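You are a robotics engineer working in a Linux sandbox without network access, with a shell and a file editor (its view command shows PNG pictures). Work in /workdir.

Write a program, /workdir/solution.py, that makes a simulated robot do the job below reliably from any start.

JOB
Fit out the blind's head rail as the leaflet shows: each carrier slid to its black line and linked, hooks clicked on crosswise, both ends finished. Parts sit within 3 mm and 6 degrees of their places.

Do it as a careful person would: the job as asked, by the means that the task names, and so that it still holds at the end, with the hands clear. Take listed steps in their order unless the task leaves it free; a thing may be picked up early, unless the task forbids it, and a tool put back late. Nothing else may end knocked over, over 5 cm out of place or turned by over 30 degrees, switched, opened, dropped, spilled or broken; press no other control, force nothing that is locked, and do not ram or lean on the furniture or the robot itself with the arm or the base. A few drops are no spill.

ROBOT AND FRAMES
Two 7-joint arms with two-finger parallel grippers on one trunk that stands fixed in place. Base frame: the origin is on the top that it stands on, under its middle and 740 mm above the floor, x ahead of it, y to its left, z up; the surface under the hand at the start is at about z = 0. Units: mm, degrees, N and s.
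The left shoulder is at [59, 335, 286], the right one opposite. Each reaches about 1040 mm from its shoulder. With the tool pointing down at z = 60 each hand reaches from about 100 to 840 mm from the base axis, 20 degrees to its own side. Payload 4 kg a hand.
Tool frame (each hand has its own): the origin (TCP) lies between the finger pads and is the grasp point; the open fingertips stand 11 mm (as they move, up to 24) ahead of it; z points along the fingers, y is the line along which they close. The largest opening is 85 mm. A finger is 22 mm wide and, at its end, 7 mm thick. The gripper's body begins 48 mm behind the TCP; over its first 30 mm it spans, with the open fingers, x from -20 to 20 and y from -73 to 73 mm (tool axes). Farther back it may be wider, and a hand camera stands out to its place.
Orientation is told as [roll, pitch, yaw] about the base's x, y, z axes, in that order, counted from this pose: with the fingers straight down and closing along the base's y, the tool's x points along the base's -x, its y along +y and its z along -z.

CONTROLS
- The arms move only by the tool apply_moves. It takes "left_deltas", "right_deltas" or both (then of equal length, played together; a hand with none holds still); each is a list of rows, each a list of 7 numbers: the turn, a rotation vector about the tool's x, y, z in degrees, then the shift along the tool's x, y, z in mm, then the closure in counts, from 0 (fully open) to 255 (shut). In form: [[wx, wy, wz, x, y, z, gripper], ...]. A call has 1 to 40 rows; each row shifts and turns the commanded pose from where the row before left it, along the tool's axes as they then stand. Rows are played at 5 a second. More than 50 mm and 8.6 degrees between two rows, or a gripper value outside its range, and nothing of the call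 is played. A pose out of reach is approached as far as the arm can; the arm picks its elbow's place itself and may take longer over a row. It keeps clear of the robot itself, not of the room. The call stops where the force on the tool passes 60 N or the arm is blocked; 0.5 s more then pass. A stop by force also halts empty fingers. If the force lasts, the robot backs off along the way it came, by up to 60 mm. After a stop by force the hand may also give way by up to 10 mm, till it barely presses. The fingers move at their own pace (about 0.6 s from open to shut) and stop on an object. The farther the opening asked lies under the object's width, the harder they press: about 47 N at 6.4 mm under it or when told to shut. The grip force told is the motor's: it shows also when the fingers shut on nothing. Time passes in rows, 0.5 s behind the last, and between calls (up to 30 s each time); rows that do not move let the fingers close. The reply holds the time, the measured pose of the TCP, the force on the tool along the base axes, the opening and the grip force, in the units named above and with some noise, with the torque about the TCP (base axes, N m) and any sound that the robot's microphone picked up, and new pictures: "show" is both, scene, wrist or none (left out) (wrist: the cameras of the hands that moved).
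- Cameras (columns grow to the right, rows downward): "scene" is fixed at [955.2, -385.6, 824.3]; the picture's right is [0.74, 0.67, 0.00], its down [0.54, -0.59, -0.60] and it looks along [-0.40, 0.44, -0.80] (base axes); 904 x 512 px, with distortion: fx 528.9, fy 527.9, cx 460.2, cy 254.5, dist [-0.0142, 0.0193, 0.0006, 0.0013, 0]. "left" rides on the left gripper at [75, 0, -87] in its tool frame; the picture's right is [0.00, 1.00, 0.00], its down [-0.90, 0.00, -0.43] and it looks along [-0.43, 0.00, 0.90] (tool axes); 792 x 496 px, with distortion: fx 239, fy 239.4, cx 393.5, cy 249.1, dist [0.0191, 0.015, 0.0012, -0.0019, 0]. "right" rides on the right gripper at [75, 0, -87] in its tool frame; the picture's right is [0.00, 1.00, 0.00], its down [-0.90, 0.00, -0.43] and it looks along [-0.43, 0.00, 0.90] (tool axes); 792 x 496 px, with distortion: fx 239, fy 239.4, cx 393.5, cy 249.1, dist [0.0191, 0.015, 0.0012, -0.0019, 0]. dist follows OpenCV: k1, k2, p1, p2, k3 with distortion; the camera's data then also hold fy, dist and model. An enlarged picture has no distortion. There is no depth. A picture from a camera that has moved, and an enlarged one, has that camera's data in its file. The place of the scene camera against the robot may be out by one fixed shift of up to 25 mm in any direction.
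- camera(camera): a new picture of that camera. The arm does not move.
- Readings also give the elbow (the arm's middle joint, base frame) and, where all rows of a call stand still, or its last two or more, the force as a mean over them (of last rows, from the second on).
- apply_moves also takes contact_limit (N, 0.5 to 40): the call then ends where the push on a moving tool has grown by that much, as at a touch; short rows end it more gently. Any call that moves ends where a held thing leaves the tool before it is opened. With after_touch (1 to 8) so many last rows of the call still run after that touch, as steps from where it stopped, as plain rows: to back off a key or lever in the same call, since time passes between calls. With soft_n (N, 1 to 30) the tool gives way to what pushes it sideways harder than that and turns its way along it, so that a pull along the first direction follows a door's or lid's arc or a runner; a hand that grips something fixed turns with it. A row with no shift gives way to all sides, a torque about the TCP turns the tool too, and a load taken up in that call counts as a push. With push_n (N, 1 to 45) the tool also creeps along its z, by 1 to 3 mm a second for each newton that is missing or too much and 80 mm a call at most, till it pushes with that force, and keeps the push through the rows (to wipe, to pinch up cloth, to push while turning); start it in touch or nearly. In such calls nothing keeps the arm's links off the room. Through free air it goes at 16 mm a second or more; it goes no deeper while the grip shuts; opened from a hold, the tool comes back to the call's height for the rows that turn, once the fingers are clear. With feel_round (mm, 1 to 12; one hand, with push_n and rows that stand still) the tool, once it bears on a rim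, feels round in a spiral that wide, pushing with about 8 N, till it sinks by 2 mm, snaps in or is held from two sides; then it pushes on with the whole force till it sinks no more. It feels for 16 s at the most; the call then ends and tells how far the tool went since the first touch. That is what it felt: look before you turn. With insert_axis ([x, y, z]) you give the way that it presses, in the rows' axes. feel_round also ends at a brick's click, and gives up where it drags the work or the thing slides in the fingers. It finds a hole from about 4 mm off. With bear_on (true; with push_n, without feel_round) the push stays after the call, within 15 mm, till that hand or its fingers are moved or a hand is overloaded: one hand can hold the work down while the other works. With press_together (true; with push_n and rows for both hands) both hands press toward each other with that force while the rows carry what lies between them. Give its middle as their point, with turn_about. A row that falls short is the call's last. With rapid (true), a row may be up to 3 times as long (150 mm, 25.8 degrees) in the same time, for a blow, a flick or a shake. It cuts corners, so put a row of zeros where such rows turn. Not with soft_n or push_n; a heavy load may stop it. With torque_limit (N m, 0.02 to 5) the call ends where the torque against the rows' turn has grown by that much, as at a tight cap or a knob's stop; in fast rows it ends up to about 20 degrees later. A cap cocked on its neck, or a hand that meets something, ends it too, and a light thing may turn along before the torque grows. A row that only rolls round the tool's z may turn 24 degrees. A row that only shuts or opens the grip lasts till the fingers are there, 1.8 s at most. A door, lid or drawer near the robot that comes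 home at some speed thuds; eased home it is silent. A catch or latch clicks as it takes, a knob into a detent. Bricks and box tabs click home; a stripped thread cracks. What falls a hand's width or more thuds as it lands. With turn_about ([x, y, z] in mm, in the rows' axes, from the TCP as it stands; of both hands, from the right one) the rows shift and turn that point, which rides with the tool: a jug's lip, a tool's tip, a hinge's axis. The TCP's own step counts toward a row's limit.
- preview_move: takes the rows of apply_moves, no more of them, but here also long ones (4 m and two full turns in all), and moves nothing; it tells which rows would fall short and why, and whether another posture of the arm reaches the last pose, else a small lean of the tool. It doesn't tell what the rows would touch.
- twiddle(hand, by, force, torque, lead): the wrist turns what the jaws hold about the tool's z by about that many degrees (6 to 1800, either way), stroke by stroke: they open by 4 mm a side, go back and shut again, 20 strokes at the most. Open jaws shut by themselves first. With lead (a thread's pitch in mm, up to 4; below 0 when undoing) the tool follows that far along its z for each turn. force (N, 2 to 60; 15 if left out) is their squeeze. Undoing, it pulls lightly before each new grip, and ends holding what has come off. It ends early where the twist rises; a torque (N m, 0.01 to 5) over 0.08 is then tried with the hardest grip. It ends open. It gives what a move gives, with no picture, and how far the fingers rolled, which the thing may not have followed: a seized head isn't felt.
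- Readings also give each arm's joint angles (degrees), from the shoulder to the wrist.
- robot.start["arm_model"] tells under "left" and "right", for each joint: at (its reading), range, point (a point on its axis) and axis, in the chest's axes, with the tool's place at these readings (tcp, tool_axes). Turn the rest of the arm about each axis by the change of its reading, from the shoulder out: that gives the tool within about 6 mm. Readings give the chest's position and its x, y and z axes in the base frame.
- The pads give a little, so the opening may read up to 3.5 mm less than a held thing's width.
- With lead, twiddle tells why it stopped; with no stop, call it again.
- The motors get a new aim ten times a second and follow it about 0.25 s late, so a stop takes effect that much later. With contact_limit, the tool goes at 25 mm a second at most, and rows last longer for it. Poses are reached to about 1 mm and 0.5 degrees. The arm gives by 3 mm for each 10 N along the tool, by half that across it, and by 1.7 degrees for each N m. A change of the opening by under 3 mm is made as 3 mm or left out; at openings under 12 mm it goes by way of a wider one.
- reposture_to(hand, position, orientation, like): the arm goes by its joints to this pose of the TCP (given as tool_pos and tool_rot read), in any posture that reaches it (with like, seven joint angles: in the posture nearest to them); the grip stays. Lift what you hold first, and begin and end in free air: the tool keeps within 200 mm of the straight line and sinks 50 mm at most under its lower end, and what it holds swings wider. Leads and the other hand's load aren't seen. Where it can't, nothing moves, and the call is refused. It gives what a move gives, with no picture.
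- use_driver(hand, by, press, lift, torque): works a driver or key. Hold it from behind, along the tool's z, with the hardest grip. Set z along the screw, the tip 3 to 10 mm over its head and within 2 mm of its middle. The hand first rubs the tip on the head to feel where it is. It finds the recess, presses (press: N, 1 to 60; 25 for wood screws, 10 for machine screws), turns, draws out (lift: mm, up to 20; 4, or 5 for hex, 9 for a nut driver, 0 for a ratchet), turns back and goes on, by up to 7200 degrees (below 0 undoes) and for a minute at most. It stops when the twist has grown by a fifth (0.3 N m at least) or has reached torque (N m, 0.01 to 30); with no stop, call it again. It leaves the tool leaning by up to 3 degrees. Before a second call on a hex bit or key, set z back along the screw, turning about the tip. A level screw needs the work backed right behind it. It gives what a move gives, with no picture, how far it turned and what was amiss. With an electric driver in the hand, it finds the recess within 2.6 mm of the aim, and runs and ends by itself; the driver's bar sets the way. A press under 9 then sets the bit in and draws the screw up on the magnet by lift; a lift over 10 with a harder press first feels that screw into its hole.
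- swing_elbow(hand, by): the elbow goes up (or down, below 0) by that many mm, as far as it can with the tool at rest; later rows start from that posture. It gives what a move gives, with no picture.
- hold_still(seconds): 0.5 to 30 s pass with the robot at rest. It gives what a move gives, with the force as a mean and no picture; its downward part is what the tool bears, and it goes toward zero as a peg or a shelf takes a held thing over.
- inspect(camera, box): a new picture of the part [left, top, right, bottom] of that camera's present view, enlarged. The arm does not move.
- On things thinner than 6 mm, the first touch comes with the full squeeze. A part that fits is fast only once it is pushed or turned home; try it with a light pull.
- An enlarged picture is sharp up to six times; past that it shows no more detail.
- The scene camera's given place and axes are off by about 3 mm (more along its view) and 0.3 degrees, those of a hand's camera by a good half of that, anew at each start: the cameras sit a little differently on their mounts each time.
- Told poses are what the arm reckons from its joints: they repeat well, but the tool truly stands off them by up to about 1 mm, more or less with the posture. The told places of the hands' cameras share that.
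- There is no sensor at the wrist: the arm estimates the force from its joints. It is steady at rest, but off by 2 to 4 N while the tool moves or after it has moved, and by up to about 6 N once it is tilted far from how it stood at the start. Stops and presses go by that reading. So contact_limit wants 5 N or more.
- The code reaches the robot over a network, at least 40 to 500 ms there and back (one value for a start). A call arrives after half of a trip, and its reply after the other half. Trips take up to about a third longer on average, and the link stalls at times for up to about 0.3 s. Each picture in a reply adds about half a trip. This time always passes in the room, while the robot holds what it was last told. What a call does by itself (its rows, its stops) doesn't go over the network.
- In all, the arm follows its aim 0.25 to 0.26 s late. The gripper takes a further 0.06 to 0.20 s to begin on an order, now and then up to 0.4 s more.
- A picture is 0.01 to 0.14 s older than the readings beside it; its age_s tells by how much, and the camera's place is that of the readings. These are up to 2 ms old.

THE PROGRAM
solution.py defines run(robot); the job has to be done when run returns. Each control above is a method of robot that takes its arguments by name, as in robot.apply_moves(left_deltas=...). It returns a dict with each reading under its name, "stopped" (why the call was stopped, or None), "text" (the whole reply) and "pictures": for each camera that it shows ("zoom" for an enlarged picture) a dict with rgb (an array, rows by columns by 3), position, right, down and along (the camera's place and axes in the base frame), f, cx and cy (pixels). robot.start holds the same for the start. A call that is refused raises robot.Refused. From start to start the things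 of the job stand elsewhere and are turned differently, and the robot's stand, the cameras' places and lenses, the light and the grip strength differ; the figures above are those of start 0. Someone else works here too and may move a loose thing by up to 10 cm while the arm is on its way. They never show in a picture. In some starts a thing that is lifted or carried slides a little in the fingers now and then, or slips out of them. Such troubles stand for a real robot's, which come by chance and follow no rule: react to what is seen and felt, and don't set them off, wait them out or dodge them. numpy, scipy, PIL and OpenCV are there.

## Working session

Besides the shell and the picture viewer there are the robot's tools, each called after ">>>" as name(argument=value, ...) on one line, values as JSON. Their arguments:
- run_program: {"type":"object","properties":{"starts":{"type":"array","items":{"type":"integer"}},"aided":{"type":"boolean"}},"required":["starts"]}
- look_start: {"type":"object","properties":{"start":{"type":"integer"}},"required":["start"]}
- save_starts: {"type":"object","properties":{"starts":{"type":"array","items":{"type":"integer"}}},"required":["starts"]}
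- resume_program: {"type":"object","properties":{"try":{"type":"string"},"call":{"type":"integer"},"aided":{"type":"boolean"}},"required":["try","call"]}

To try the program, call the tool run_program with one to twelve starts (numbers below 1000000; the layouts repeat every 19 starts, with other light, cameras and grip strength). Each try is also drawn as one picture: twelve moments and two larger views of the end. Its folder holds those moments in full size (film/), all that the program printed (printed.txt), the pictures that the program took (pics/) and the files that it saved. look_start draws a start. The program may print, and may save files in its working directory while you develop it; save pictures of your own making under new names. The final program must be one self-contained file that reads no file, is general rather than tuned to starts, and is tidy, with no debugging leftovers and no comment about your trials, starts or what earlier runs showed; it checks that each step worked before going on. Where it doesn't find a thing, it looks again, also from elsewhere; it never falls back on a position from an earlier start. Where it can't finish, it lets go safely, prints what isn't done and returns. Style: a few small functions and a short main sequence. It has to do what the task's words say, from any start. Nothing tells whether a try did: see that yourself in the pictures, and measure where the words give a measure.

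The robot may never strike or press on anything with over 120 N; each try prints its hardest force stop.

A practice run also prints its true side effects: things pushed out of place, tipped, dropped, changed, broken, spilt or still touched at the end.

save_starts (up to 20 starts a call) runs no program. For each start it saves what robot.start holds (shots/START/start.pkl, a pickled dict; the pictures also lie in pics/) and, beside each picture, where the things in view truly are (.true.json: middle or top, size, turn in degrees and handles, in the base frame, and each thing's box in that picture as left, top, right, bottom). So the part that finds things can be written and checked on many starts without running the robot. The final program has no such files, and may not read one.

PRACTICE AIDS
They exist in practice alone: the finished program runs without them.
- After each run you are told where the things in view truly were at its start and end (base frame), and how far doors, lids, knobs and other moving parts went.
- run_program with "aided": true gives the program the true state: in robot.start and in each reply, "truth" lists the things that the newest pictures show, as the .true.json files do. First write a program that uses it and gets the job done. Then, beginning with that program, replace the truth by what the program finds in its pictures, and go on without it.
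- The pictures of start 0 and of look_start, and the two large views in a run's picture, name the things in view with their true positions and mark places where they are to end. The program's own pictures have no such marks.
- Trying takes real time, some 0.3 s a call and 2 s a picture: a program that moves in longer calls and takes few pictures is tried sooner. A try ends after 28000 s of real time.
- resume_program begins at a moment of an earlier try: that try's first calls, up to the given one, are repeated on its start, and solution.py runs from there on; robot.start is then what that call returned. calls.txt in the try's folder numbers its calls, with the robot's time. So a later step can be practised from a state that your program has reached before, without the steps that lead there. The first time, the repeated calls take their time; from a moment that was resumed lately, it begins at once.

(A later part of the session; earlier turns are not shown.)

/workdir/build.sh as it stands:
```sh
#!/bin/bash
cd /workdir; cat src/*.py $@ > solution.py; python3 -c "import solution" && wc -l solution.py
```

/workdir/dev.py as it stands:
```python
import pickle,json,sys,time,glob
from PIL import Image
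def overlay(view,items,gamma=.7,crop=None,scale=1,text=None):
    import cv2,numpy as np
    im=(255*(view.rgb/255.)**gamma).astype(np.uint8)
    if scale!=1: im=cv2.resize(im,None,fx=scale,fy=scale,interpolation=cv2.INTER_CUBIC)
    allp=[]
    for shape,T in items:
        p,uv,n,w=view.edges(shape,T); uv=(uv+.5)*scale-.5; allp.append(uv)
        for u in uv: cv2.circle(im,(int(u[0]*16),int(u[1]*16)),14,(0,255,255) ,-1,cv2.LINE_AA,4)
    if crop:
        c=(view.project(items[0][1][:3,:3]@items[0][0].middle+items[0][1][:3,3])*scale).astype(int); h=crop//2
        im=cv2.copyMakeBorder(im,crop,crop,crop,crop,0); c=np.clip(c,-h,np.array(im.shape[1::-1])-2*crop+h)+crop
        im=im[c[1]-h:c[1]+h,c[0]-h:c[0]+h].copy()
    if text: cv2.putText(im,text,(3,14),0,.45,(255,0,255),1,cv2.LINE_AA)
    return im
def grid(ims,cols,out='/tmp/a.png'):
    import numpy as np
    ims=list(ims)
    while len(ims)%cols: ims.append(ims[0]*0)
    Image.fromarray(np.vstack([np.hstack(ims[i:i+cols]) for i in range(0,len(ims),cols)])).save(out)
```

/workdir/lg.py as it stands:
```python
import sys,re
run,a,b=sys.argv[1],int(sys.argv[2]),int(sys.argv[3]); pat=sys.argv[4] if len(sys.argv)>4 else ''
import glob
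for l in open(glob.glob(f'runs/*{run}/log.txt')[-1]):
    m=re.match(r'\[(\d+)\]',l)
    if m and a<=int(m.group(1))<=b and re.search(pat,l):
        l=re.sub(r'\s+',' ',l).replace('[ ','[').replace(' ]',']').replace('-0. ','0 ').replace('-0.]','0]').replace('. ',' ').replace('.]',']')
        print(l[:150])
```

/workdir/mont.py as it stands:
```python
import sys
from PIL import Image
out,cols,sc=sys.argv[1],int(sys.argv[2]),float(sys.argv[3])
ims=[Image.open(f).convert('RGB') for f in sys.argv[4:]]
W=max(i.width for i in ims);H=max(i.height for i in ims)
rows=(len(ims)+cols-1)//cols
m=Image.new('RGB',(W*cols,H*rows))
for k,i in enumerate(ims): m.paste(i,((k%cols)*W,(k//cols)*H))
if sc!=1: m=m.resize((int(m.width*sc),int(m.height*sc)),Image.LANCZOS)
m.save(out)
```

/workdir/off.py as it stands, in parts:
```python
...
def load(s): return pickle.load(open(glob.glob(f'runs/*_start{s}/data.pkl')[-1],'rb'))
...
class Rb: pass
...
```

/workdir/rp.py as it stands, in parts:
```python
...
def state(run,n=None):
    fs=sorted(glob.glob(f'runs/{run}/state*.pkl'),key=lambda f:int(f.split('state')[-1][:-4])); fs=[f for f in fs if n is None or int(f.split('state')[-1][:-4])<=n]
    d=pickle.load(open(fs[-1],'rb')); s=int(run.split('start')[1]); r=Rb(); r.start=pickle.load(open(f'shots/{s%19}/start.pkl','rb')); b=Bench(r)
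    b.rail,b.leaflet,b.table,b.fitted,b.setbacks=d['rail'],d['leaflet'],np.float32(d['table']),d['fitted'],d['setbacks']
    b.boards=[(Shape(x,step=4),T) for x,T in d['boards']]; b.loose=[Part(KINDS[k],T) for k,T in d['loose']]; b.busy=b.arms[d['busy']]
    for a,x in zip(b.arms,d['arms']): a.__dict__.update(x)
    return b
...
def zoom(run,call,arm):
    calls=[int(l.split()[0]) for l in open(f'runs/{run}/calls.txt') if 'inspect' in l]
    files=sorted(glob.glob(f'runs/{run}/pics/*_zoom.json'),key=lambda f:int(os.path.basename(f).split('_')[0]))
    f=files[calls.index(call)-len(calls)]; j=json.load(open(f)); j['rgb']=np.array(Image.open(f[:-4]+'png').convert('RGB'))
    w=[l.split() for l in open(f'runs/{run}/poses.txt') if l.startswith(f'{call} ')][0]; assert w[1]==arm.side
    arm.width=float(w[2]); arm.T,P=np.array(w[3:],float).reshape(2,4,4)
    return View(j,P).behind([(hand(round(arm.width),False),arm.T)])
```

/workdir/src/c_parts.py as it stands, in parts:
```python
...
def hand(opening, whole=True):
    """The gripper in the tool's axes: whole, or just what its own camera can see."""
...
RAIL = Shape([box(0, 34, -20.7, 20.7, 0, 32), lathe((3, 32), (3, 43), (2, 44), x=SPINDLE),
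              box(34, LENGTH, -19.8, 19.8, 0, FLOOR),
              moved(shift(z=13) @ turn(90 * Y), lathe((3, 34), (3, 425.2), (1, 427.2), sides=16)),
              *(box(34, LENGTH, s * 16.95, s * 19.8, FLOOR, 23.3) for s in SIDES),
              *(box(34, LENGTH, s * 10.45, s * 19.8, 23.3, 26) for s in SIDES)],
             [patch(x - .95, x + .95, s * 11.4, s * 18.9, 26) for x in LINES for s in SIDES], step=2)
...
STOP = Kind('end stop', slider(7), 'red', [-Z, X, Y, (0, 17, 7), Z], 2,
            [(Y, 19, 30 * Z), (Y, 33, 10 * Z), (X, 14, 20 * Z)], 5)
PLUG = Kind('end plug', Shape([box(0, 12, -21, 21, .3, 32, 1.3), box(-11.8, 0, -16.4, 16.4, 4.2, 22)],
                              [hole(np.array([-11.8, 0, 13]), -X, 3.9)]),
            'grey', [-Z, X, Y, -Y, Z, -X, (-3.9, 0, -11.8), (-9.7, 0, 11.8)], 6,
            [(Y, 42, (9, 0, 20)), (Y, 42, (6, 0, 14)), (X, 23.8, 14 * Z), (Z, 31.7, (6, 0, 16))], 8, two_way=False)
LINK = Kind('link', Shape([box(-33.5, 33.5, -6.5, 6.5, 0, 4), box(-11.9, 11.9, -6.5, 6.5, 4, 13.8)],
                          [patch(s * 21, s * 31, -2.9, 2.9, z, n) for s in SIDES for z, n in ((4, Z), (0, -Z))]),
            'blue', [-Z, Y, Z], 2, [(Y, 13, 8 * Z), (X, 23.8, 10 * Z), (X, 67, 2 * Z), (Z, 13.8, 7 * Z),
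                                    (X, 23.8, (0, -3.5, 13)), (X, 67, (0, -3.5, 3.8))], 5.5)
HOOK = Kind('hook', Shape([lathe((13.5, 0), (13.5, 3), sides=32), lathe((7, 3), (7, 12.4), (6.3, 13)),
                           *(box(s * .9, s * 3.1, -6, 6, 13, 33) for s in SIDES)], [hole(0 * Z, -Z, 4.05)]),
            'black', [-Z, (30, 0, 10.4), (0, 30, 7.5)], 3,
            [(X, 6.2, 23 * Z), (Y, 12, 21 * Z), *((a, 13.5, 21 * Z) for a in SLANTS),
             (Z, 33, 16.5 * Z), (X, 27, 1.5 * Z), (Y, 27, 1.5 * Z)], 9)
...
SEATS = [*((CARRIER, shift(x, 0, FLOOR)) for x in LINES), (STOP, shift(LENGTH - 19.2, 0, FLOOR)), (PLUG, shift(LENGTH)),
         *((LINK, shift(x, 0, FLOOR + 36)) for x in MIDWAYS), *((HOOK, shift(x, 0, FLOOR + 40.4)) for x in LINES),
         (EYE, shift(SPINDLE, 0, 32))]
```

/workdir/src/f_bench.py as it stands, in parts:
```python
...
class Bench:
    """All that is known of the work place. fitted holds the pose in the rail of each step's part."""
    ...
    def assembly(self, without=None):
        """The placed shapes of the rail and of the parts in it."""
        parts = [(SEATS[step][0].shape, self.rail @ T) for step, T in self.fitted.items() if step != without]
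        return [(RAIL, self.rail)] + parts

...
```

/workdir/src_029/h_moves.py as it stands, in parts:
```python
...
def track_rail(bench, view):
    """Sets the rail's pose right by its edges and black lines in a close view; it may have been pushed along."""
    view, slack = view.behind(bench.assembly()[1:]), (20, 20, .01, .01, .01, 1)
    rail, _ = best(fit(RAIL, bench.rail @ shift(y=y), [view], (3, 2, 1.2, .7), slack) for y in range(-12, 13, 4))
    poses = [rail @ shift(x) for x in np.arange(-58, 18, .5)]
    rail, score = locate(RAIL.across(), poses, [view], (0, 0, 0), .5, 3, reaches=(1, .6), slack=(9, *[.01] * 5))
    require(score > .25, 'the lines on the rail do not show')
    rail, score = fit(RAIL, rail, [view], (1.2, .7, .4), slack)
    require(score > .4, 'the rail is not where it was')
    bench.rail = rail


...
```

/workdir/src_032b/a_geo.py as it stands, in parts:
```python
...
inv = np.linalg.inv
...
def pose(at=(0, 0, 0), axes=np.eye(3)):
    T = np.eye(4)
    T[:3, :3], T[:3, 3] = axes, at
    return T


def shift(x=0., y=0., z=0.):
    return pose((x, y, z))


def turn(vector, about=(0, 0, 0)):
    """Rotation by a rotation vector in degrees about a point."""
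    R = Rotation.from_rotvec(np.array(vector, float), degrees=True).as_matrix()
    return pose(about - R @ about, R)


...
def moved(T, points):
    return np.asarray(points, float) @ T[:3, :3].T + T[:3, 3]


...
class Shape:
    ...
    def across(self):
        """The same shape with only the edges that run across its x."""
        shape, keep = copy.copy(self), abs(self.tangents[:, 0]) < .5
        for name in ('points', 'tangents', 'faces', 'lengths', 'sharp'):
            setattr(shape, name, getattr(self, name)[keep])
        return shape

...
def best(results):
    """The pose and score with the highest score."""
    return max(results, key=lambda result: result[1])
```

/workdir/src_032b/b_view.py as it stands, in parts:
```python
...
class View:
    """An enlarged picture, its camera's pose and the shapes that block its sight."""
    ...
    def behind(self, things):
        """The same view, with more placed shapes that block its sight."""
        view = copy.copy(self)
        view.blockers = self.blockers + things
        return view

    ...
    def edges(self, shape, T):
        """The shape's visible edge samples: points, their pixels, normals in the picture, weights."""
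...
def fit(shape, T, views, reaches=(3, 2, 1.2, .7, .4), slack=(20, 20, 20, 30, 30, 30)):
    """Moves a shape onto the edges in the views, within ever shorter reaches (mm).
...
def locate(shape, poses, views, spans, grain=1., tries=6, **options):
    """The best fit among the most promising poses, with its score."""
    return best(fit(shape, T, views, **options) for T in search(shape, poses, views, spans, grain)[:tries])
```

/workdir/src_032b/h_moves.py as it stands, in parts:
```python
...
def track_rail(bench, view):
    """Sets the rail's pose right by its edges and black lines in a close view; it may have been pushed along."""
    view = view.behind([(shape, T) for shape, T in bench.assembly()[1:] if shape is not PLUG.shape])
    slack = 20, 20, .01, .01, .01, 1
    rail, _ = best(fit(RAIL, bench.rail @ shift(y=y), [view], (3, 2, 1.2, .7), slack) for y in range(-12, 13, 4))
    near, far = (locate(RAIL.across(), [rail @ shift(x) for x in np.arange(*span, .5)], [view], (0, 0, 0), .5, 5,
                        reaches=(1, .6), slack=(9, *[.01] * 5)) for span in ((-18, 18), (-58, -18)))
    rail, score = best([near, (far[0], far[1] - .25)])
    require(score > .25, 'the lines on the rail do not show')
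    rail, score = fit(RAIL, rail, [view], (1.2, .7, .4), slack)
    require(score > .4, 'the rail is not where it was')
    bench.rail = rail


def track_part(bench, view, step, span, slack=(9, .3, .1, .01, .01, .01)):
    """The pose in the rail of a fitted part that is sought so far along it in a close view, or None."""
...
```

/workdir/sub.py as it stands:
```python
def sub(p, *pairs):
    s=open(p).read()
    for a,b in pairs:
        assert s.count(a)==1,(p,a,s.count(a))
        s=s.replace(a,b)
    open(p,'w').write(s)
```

View /tmp/m.png

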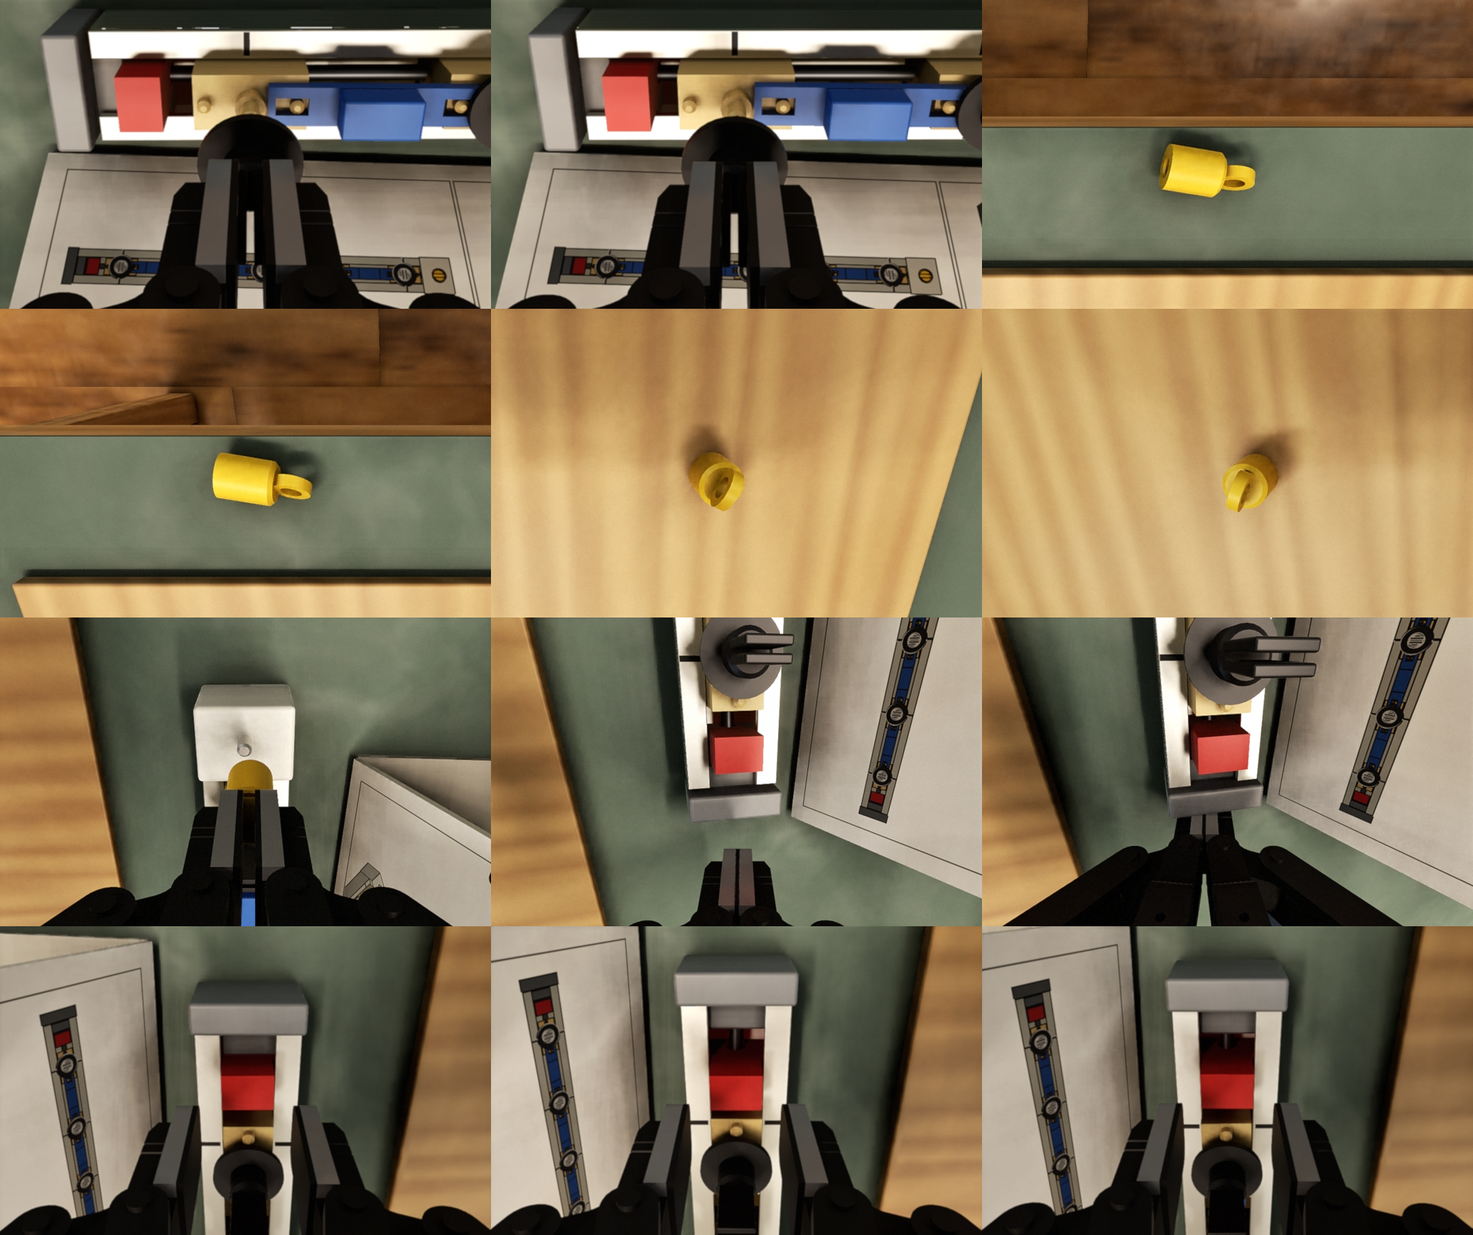

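```bash
cd /workdir; cat off.py | head -30; cat > ts.py <<'E'
from rp import *
import re
# every view of a true_up / push_home, replayed through variants of track_rail
def variant(ignore):
    def f(bench, view):
        view = view.behind([(s, T) for s, T in bench.assembly()[1:] if not (ignore and s is PLUG.shape)])
        slack = 20, 20, .01, .01, .01, 1
        rail, _ = best(fit(RAIL, bench.rail @ shift(y=y), [view], (3, 2, 1.2, .7), slack) for y in range(-12, 13, 4))
        near, far = (locate(RAIL.across(), [rail @ shift(x) for x in np.arange(*span, .5)], [view], (0, 0, 0), .5, 5,
                            reaches=(1, .6), slack=(9, *[.01] * 5)) for span in ((-18, 18), (-58, -18)))
        rail, s1 = best([near, (far[0], far[1] - .25)])
        rail, s2 = fit(RAIL, rail, [view], (1.2, .7, .4), slack)
        return rail, s1
    return f
for run in sorted(glob.glob('runs/032*')):
    run=run[5:]; P={int(l.split()[0]):l.split()[1] for l in open(f'runs/{run}/poses.txt')}; mode=None; out=[]
    for l in open(f'runs/{run}/log.txt'):
        m=re.match(r'\[(\d+)\] (TRUE_UP|PUT_IN|PUT_ON|SURVEY) ?(\d*)',l)
        if m: mode=(m.group(2),m.group(3))
        m=re.match(r'\[(\d+)\]\s+lines ',l)
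        if m and mode==('TRUE_UP','5'):
            call=int(m.group(1)); mode=None; b=state(run,call); v=zoom(run,call,b.arms[P[call]=='right'])
            for ig in (0,1):
                r,s=variant(ig)(b,v); out.append(f'{"ign" if ig else "blk"} {(inv(b.rail)@r)[0,3]:5.1f} ({s:.2f})')
            out.append('|')
    print(run,*out,flush=True)
E
python3 ts.py
```

```text
import os; os.environ['OPENBLAS_NUM_THREADS']='1'
import glob,sys
exec(''.join(open(f).read() for f in sorted(glob.glob('src/*.py'))))
from dev import *
DBG=os.environ.get("DBG")
np.set_printoptions(precision=2,suppress=True,linewidth=170)
def mkview(d):
    v=View.__new__(View); v.rgb=cv2.imdecode(d['jpg'],1); v.f=d['f']; v.centre=d['centre']; v.pose=d['pose']; v.blockers=[]; v.tensors={}; v.maps={}; v.d=d; v.focus=None
    return v
def load(s): return pickle.load(open(glob.glob(f'runs/*_start{s}/data.pkl')[-1],'rb'))
def truths(s): return json.load(open(glob.glob(f'shots/{s%19}/pics/*scene*.true.json')[0]))['things']
KINDS={k.name:k for k in (CARRIER,STOP,PLUG,LINK,HOOK,EYE)}
class Rb: pass
def bench_of(s,fresh=False):
    d=load(s); r=Rb(); r.start=d['start']; b=Bench(r); f=f'/tmp/bench{s}.pkl'
    if fresh or not os.path.exists(f):
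        b.take_stock([mkview(x) for x in d['survey']])
        pickle.dump((b.rail,b.leaflet,b.table,[(x.solids,T) for x,T in b.boards],[(p.kind.name,p.T) for p in b.loose]),open(f,'wb'))
    b.rail,b.leaflet,b.table,bs,ls=pickle.load(open(f,'rb')); b.boards=[(Shape(x,step=4),T) for x,T in bs]; b.loose=[Part(KINDS[n],T) for n,T in ls]
    return b
def draw(b,extra=(),sc=.55):
    im=np.zeros((int(900*sc),int(1400*sc),3),np.uint8)
    px=lambda p: np.int32((np.asarray(p)[...,1::-1]+[700,0])*sc)
    t=cv2.resize(np.uint8(b.table>0),None,fx=CELL*sc,fy=CELL*sc); t=t[:im.shape[0]-int(50*sc),int(20*sc):int(20*sc)+im.shape[1]]; im[int(50*sc):int(50*sc)+t.shape[0]][t>0]=(40,80,40)
    def put(shape,T,c):
        for so in shape.solids: cv2.fillConvexPoly(im,cv2.convexHull(px(moved(T,so))),c)
    for x,T in b.boards: put(x,T,(130,90,40))
    put(LEAFLET,b.leaflet,(150,150,150))
    for sh,T in b.assembly(): put(sh,T,(255,255,255))
    C=dict(beige=(240,220,150),red=(255,0,0),grey=(180,180,200),blue=(60,100,255),black=(0,0,0),yellow=(255,255,0))
032_start163 blk   0.0 (0.71) ign   2.0 (0.36) | blk   0.0 (0.70) ign   2.1 (0.40) |
032_start164 blk  -0.0 (0.67) ign   2.5 (0.34) | blk   0.0 (0.69) ign   2.2 (0.35) |
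032_start165 blk   0.0 (0.72) ign   2.4 (0.33) | blk   0.0 (0.71) ign   2.5 (0.37) |
032_start166 blk   0.0 (0.68) ign  12.5 (0.37) | blk   0.0 (0.72) ign   1.9 (0.37) |
032_start167 blk   0.0 (0.72) ign   2.1 (0.35) | blk   0.0 (0.72) ign   2.0 (0.35) |
032_start170 blk   0.0 (0.72) ign   1.7 (0.34) | blk   0.0 (0.72) ign   1.7 (0.35) |
032_start171 blk   0.0 (0.72) ign  -0.4 (0.37) | blk  -0.0 (0.71) ign  -0.0 (0.71) |
032_start173 blk   0.0 (0.71) ign   2.2 (0.39) | blk   0.0 (0.72) ign -10.7 (0.34) |
```

```bash
cd /workdir; python3 - <<'E'
from sub import sub
sub('src/h_moves.py',("""    view = view.behind([(shape, T) for shape, T in bench.assembly()[1:] if shape is not PLUG.shape])
    slack = 20, 20, .01, .01, .01, 1
""","""    view, slack = view.behind(bench.assembly()[1:]), (20, 20, .01, .01, .01, 1)
"""))
E
./build.sh; cat > tl.py <<'E'
import re,glob,sys,collections,numpy as np
D=collections.defaultdict(list)
for f in sorted(sum((glob.glob(f'runs/{r}*/log.txt') for r in sys.argv[1:]),[])):
    mode=None; first=True; stage=1
    for l in open(f):
        m=re.match(r'\[(\d+)\] (TRUE_UP|PUT_IN|PUT_ON|PUSH_HOME|CHECK_LINK) ?(\d*)',l)
        if m:
            if m.group(2)=='PUT_ON': stage=2
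            k=int(m.group(3)); mode=(stage,m.group(2),'car' if k<5 else 'stop' if k==5 else 'plug' if k==6 else 'link' if k<11 else 'hook' if k<16 else 'eye')
        m=re.match(r'\[(\d+)\]\s+lines (\S+) (\S+)',l)
        if m:
            if first: D[mode].append((float(m.group(2)),float(m.group(3)),f[5:17],int(m.group(1))))
            first=not first
for k,v in D.items():
    s=np.array([x[0] for x in v]); o=np.array([x[1] for x in v])
    print(k,len(v),'score',np.percentile(s,(0,2,10,50)).round(2),'|off|',np.percentile(abs(o),(50,90,98,100)).round(1),[x for x in sorted(v)[:2] if x[0]<.45])
E
python3 tl.py 032; echo; grep -c lines runs/029_start155/log.txt; grep -m6 lines runs/029_start155/log.txt
```

```text
1383 solution.py
(1, 'PUT_IN', 'car') 161 score [0.55 0.59 0.69 0.75] |off| [0.2 0.6 1.7 2.4] []
(1, 'PUSH_HOME', 'car') 232 score [0.56 0.62 0.67 0.75] |off| [0.2 0.4 0.8 1.2] []
(1, 'PUT_IN', 'stop') 34 score [0.66 0.67 0.71 0.75] |off| [ 0.1  0.5  4.9 10. ] []
(1, 'PUSH_HOME', 'stop') 8 score [0.69 0.7  0.73 0.76] |off| [0.1 0.4 0.6 0.6] []
(1, 'PUT_IN', 'plug') 24 score [0.65 0.66 0.69 0.78] |off| [0.2 0.5 0.9 1. ] []
(1, 'PUSH_HOME', 'plug') 26 score [0.52 0.52 0.56 0.74] |off| [0.6 1.  1.4 1.4] []
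(1, 'TRUE_UP', 'stop') 8 score [0.67 0.67 0.68 0.72] |off| [0.4 0.8 0.9 0.9] []
(1, 'TRUE_UP', 'car') 40 score [0.68 0.71 0.73 0.82] |off| [0.2 0.5 0.6 0.7] []
(2, 'PUT_ON', 'link') 32 score [0.58 0.59 0.62 0.72] |off| [0.2 0.4 0.6 0.7] []
(2, 'CHECK_LINK', 'link') 32 score [0.57 0.59 0.61 0.8 ] |off| [0.1 0.4 0.5 0.5] []
(2, 'PUT_ON', 'hook') 54 score [0.59 0.59 0.6  0.66] |off| [0.2 0.9 1.8 1.8] []
(2, 'PUT_ON', 'eye') 12 score [0.55 0.55 0.58 0.74] |off| [0.4 0.7 0.8 0.8] []
(2, 'PUSH_HOME', 'plug') 24 score [0.16 0.21 0.5  0.6 ] |off| [0.6 1.1 1.9 2.1] [(0.16, -0.2, '032_start171', 841), (0.27, -1.6, '032_start171', 874)]
(2, 'TRUE_UP', 'stop') 8 score [0.69 0.69 0.7  0.72] |off| [0.4 1.  1.1 1.1] []
(2, 'TRUE_UP', 'car') 41 score [0.57 0.58 0.58 0.59] |off| [0.1 0.6 0.9 1. ] []
(2, 'TRUE_UP', 'link') 38 score [0.66 0.67 0.7  0.74] |off| [0.1 0.4 0.9 1. ] []

83
[57]     lines 0.75
[63]     lines 0.76
[65]     lines 0.72
[67]     lines 0.74
[73]     lines 0.68
[77]     lines 0.78
```

```bash
cd /workdir; python3 lg.py 032_start171 835 885 'lines|fit|TROUBLE|PUSH|TRUE|SURVEY' | cut -c1-130; cat > ts2.py <<'E'
from rp import *
run='032_start171'; P={int(l.split()[0]):l.split()[1] for l in open(f'runs/{run}/poses.txt')}
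ims=[]
for call in (841,874):
    b=state(run,call); v=zoom(run,call,b.arms[P[call]=='right']).behind(b.assembly()[1:])
    im=(255*(v.rgb/255.)**.7).astype(np.uint8)
    for u in v.edges(RAIL.across(),b.rail)[1]: cv2.circle(im,(int(u[0]),int(u[1])),2,(0,255,255),-1)
    ims.append(im)
Image.fromarray(np.hstack(ims)).save('/tmp/m.png')
E
python3 ts2.py
```

```text
[835] lines 0.5 0.2 
[835] lines 0.45 -50.0 
[835] fit rail 0.68 [0.2 0.9 0 0 0 -0.3] 
[835] fit plug 0.53 [0.6 0 0 0 0 0] in rail [430.3 0 0] 
[839] lines 0.58 -0.7 
[839] lines 0.27 -50.4 
[839] fit rail 0.86 [-0.6 -0.4 0 0 0 0.1] 
[839] fit plug 0.55 [2.1 0 0 0 0 0] in rail [431.7 0 0] 
[841] lines 0.16 -0.2 
[841] lines 0.27 -52.5 
[841] TROUBLE true_up the lines on the rail do not show 
[841] SURVEY 
[862] TRUE_UP 6 
[862] PUSH_HOME 6 
[866] lines 0.52 2.1 
[866] lines 0.46 -26.1 
[866] fit rail 0.66 [2.1 3.3 0 0 0 -0.7] 
[866] fit plug 0.44 [0.8 0 0 0 0 0] in rail [430.3 0 0] 
[870] lines 0.67 -0.8 
[870] lines 0.27 -50.6 
[870] fit rail 0.85 [-0.6 -0.5 0 0 0 0.1] 
[870] fit plug 0.51 [2 0 0 0 0 0] in rail [431.5 0 0] 
[872] lines 0.63 -0.7 
[872] lines 0.27 -50.4 
[872] fit rail 0.85 [-0.7 0 0 0 0 0] 
[872] fit plug 0.53 [2 0 0 0 0 0] in rail [431.7 0 0] 
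[874] lines 0.27 -1.6 
[874] lines 0.27 -51.7 
[874] fit rail 0.79 [-1.6 0.5 0 0 0 -0.1] 
[874] fit plug 0.56 [3.1 0 0 0 0 0] in rail [431.6 0 0] 
[875] TRUE_UP 5 
[879] lines 0.71 -0.3 
[879] lines 0.53 -52.2 
[879] fit rail 0.78 [-0.2 -1.2 0 0 0 0.1] 
[879] fit stop 0.64 [-0.3 0 0 0 0 0] in rail [411 0 3.1] 
[879] TRUE_UP 4 
[882] lines 0.68 -0.2 
[882] lines 0.22 -52.0 
[882] fit rail 0.93 [-0.4 0.2 0 0 0 0.1] 
[882] fit hook 0.74 [1 0.1 0 0 0 0] in rail [379.5 0 43.5] 
[882] TRUE_UP 3 
[885] lines 0.59 0.2 
[885] lines 0.11 -18.7 
[885] fit rail 0.94 [0.2 0 0 0 0 0] 
[885] fit hook 0.69 [0.7 -0.3 0 0 0 0] in rail [298.5 0 43.5] 
[885] TRUE_UP 2 
```

View /tmp/m.png

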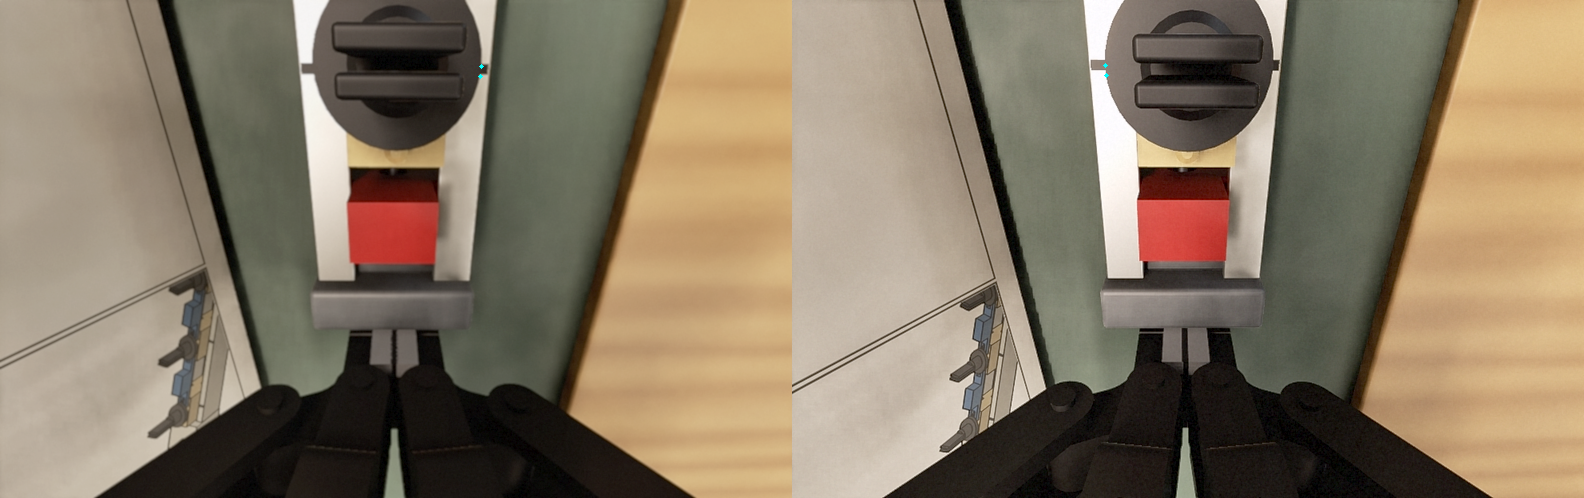

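```bash
cd /workdir; cat > tv.py <<'E'
from rp import *
def pictures(run):
    calls=[int(l.split()[0]) for l in open(f'runs/{run}/calls.txt') if 'inspect' in l]
    files=sorted(glob.glob(f'runs/{run}/pics/*_zoom.json'),key=lambda f:int(os.path.basename(f).split('_')[0]))
    return list(zip(calls[-len(files):],files))
def raw(f):
    j=json.load(open(f)); j['rgb']=np.array(Image.open(f[:-4]+'png').convert('RGB'))
    return View(j,pose(j['position'],Rotation.from_matrix(np.c_[j['right'],j['down'],j['along']]).as_matrix()))
if __name__=='__main__':
    run=sys.argv[1]; x,y,a=map(float,sys.argv[2:5]); n=int(sys.argv[5])
    r=Rb(); r.start=pickle.load(open(f'shots/0/start.pkl','rb')); b=Bench(r); mount=b.arms[0].mount
    R0=shift(x,y)@turn(a*Z)@shift(-215); b.fitted={i:T.copy() for i,(k,T) in enumerate(SEATS)}
    for call,f in pictures(run)[-n:]:
        v=raw(f); T=v.pose@inv(mount); at=moved(inv(R0),T[:3,3])
        if at[2]>200: print(call,'high'); continue
        step=min(range(5,17),key=lambda s:abs(SEATS[s][1][0,3]-at[0]) if s!=6 else abs(459-at[0]))
        v=v.behind([(hand({HOOK:15,LINK:22,STOP:28,PLUG:0}.get(SEATS[step][0],10),False),T)]); b.rail=R0
        try: track_rail(b,v); P=track_part(b,v,step,8)
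        except Trouble as e: print(call,at,e); continue
        print(call,os.path.basename(f)[:-10],'tool',at.round(),'rail',round((inv(R0)@b.rail)[0,3],1),SEATS[step][0].name,step,None if P is None else round(P[0,3]-SEATS[step][1][0,3],1))
E
python3 tv.py 033_start176 369 -23 90 32
```

```text
816 875 tool [409.   0.  84.] rail -1.8 end stop 5 0.1
823 883 tool [411.   1.  84.] rail -2.2 end stop 5 2.9
830 890 tool [400.   1.  84.] rail -1.9 end stop 5 -0.1
837 897 tool [416.   1.  81.] rail -2.4 end stop 5 -6.6
841 high
842 high
845 high
846 high
852 high
853 high
856 high
857 high
863 923 tool [411.   0.  85.] rail -2.0 end stop 5 7.3
870 931 tool [412.   1.  84.] rail -2.0 end stop 5 2.3
877 938 tool [410.   0.  84.] rail -2.1 end stop 5 None
884 945 tool [399.  -0.  84.] rail -2.0 end stop 5 8.5
891 952 tool [401.  -1.  84.] rail -2.3 end stop 5 6.7
894 955 tool [370.   1. 113.] rail -0.5 hook 15 -1.6
901 962 tool [378.   0. 114.] rail -0.6 hook 15 0.1
904 965 tool [297.   0. 114.] rail -0.6 hook 14 -5.9
911 972 tool [297.  -0. 114.] rail -1.0 hook 14 -0.2
914 975 tool [217.  -0. 113.] rail -0.8 hook 13 -2.5
921 982 tool [216.  -1. 114.] rail -0.7 hook 13 0.7
924 985 tool [135.  -0. 113.] rail -0.8 hook 12 0.5
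928 990 tool [ 54.   1. 116.] rail 0.6 hook 11 -0.1
932 994 tool [96.  1. 99.] rail -0.2 link 7 None
933 995 tool [96.  1. 99.] rail -2.0 link 7 1.9
937 999 tool [177.   0.  98.] rail -1.2 link 8 3.4
944 1006 tool [177.   0.  99.] rail -1.1 link 8 1.1
948 1010 tool [258.   1.  99.] rail -1.1 link 9 1.4
953 1015 tool [338.  -1.  98.] rail -0.8 link 10 -2.9
960 1022 tool [337.  -2.  98.] rail -1.0 link 10 0.2
```

```bash
cd /workdir; cat > tw.py <<'E'
from tv import *
run=sys.argv[1]; a,z=int(sys.argv[2]),int(sys.argv[3])
for c,f in pictures(run):
    if a<=c<=z:
        j=json.load(open(f)); print(f"{c}:{os.path.basename(f)[:-10]}:{','.join(str(round(v)) for v in j['position'])}",end='  ')
E
python3 tw.py 033_start187 230 480
```

```text
234:271:418,89,175  238:275:418,53,135  240:277:418,49,135  243:280:673,49,218  245:282:728,145,217  253:291:418,95,163  260:299:419,94,138  262:301:418,67,138  269:308:418,77,137  271:310:418,51,138  279:318:418,63,134  281:321:417,33,135  287:327:416,42,134  289:329:415,15,134  298:339:664,274,423  299:340:664,274,423  302:343:380,275,422  303:344:380,275,422  309:350:666,-274,422  310:351:666,-274,422  313:354:381,-275,421  314:355:381,-275,421  318:360:454,-308,225  320:362:454,-418,226  333:376:708,176,219  335:378:707,67,218  345:388:657,196,423  346:389:657,196,423  349:392:372,196,422  350:393:372,196,422  356:400:659,-198,424  357:401:659,-198,424  360:404:373,-197,422  361:405:373,-197,422  365:410:660,119,218  367:412:565,174,218  375:420:418,26,161  380:425:417,26,139  382:427:416,-1,140  384:429:417,-16,140  390:436:417,9,175  394:440:700,235,212  396:442:699,125,212  404:451:417,41,148  409:456:416,40,125  411:458:416,14,124  417:464:416,34,160  421:468:416,27,120  426:473:416,-16,173  430:478:416,-46,174  437:485:416,-48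,173  441:489:415,-129,172  448:496:415,-128,173  452:500:415,-209,173  459:507:415,-208,174  463:512:414,-290,173  468:517:417,-221,172  470:519:661,-346,206  472:521:660,-236,206  474:523:660,-296,207  476:525:661,-406,208  
```

```bash
cd /workdir; p=runs/033_start187/pics; python3 mont.py /tmp/m.png 3 .62 $p/{280,282,291,299,301,308,310,318,321,327,329,376}_zoom.png
```

```text
(no output)
```

View /tmp/m.png

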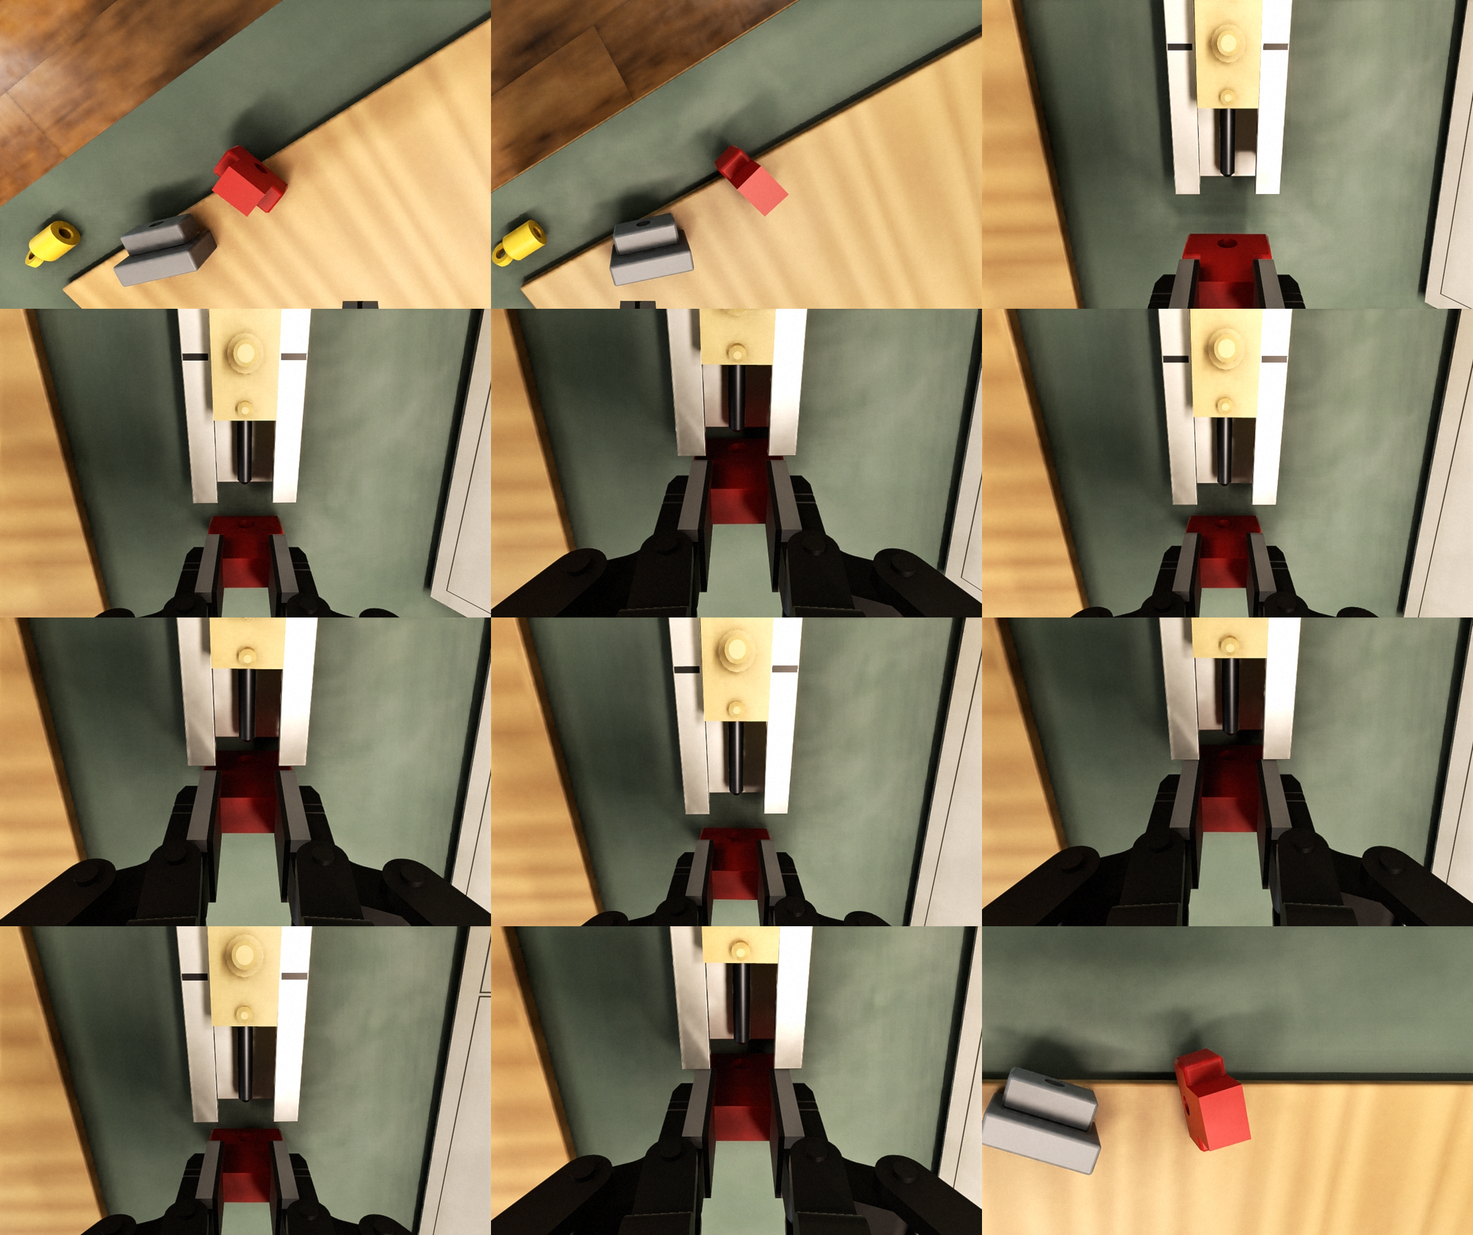

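```bash
cd /workdir; p=runs/033_start187/pics; python3 mont.py /tmp/m.png 3 .7 $p/{291,299,301,420,425,427}_zoom.png; for i in 291 299 301 420 425 427; do cat $p/${i}_zoom.json; echo; done; sed -n 245,292p runs/033_start187/calls.txt | tr '\n' ';'
```

```text
{"position": [418.0, 94.7, 163.4], "right": [-1.0, 0.0077, -0.0057], "down": [0.0045, 0.9041, 0.4273], "along": [0.0085, 0.4273, -0.9041], "f": 602.3, "cx": 390.8, "cy": 366.3, "age_s": 0.03}
{"position": [418.6, 94.2, 137.9], "right": [-0.9999, 0.0082, 0.0059], "down": [0.01, 0.902, 0.4315], "along": [-0.0017, 0.4315, -0.9022], "f": 502.1, "cx": 394.2, "cy": 320.7, "age_s": 0.02}
{"position": [418.2, 66.7, 138.1], "right": [-1.0, 0.0057, 0.0036], "down": [0.0067, 0.9042, 0.427], "along": [-0.0008, 0.427, -0.9042], "f": 599.3, "cx": 396.9, "cy": 192.7, "age_s": 0.025}
{"position": [418.3, 26.1, 161.4], "right": [-1.0, 0.0018, -0.0018], "down": [0.0009, 0.9025, 0.4306], "along": [0.0024, 0.4306, -0.9025], "f": 617.2, "cx": 390.6, "cy": 359.2, "age_s": 0.029}
{"position": [416.9, 25.9, 139.4], "right": [-1.0, 0.0105, -0.0017], "down": [0.0086, 0.9019, 0.4318], "along": [0.006, 0.4317, -0.902], "f": 528.5, "cx": 392.2, "cy": 326.7, "age_s": 0.022}
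{"position": [416.5, -0.6, 140.2], "right": [-1.0, 0.0106, -0.0017], "down": [0.0089, 0.902, 0.4317], "along": [0.0062, 0.4317, -0.902], "f": 624.0, "cx": 393.2, "cy": 205.8, "age_s": 0.031}
245 496.5 s inspect;246 500.2 s apply_moves;247 502.4 s apply_moves;248 504.4 s apply_moves;249 506.6 s apply_moves;250 507.9 s apply_moves;251 510.9 s apply_moves;252 514.8 s apply_moves;253 515.1 s inspect;254 517.8 s apply_moves;255 519.0 s apply_moves;256 520.6 s apply_moves;257 521.9 s apply_moves;258 523.1 s apply_moves;259 524.3 s apply_moves;260 524.6 s inspect;261 527.4 s apply_moves;262 527.7 s inspect;263 529.7 s apply_moves;264 530.9 s apply_moves;265 532.1 s apply_moves;266 533.6 s apply_moves;267 534.8 s apply_moves;268 536.1 s apply_moves;269 536.4 s inspect;270 539.2 s apply_moves;271 539.5 s inspect;272 541.6 s apply_moves;273 543.1 s apply_moves;274 544.3 s apply_moves;275 546.1 s apply_moves;276 547.4 s apply_moves;277 548.6 s apply_moves;278 549.8 s apply_moves;279 550.1 s inspect;280 553.0 s apply_moves;281 553.2 s inspect;282 555.1 s apply_moves;283 556.3 s apply_moves;284 558.0 s apply_moves;285 559.4 s apply_moves;286 560.7 s apply_moves;287 561.0 s inspect;288 563.7 s apply_moves;289 564.1 s inspect;290 566.1 s apply_moves;291 569.4 s apply_moves;292 572.8 s apply_moves;
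```

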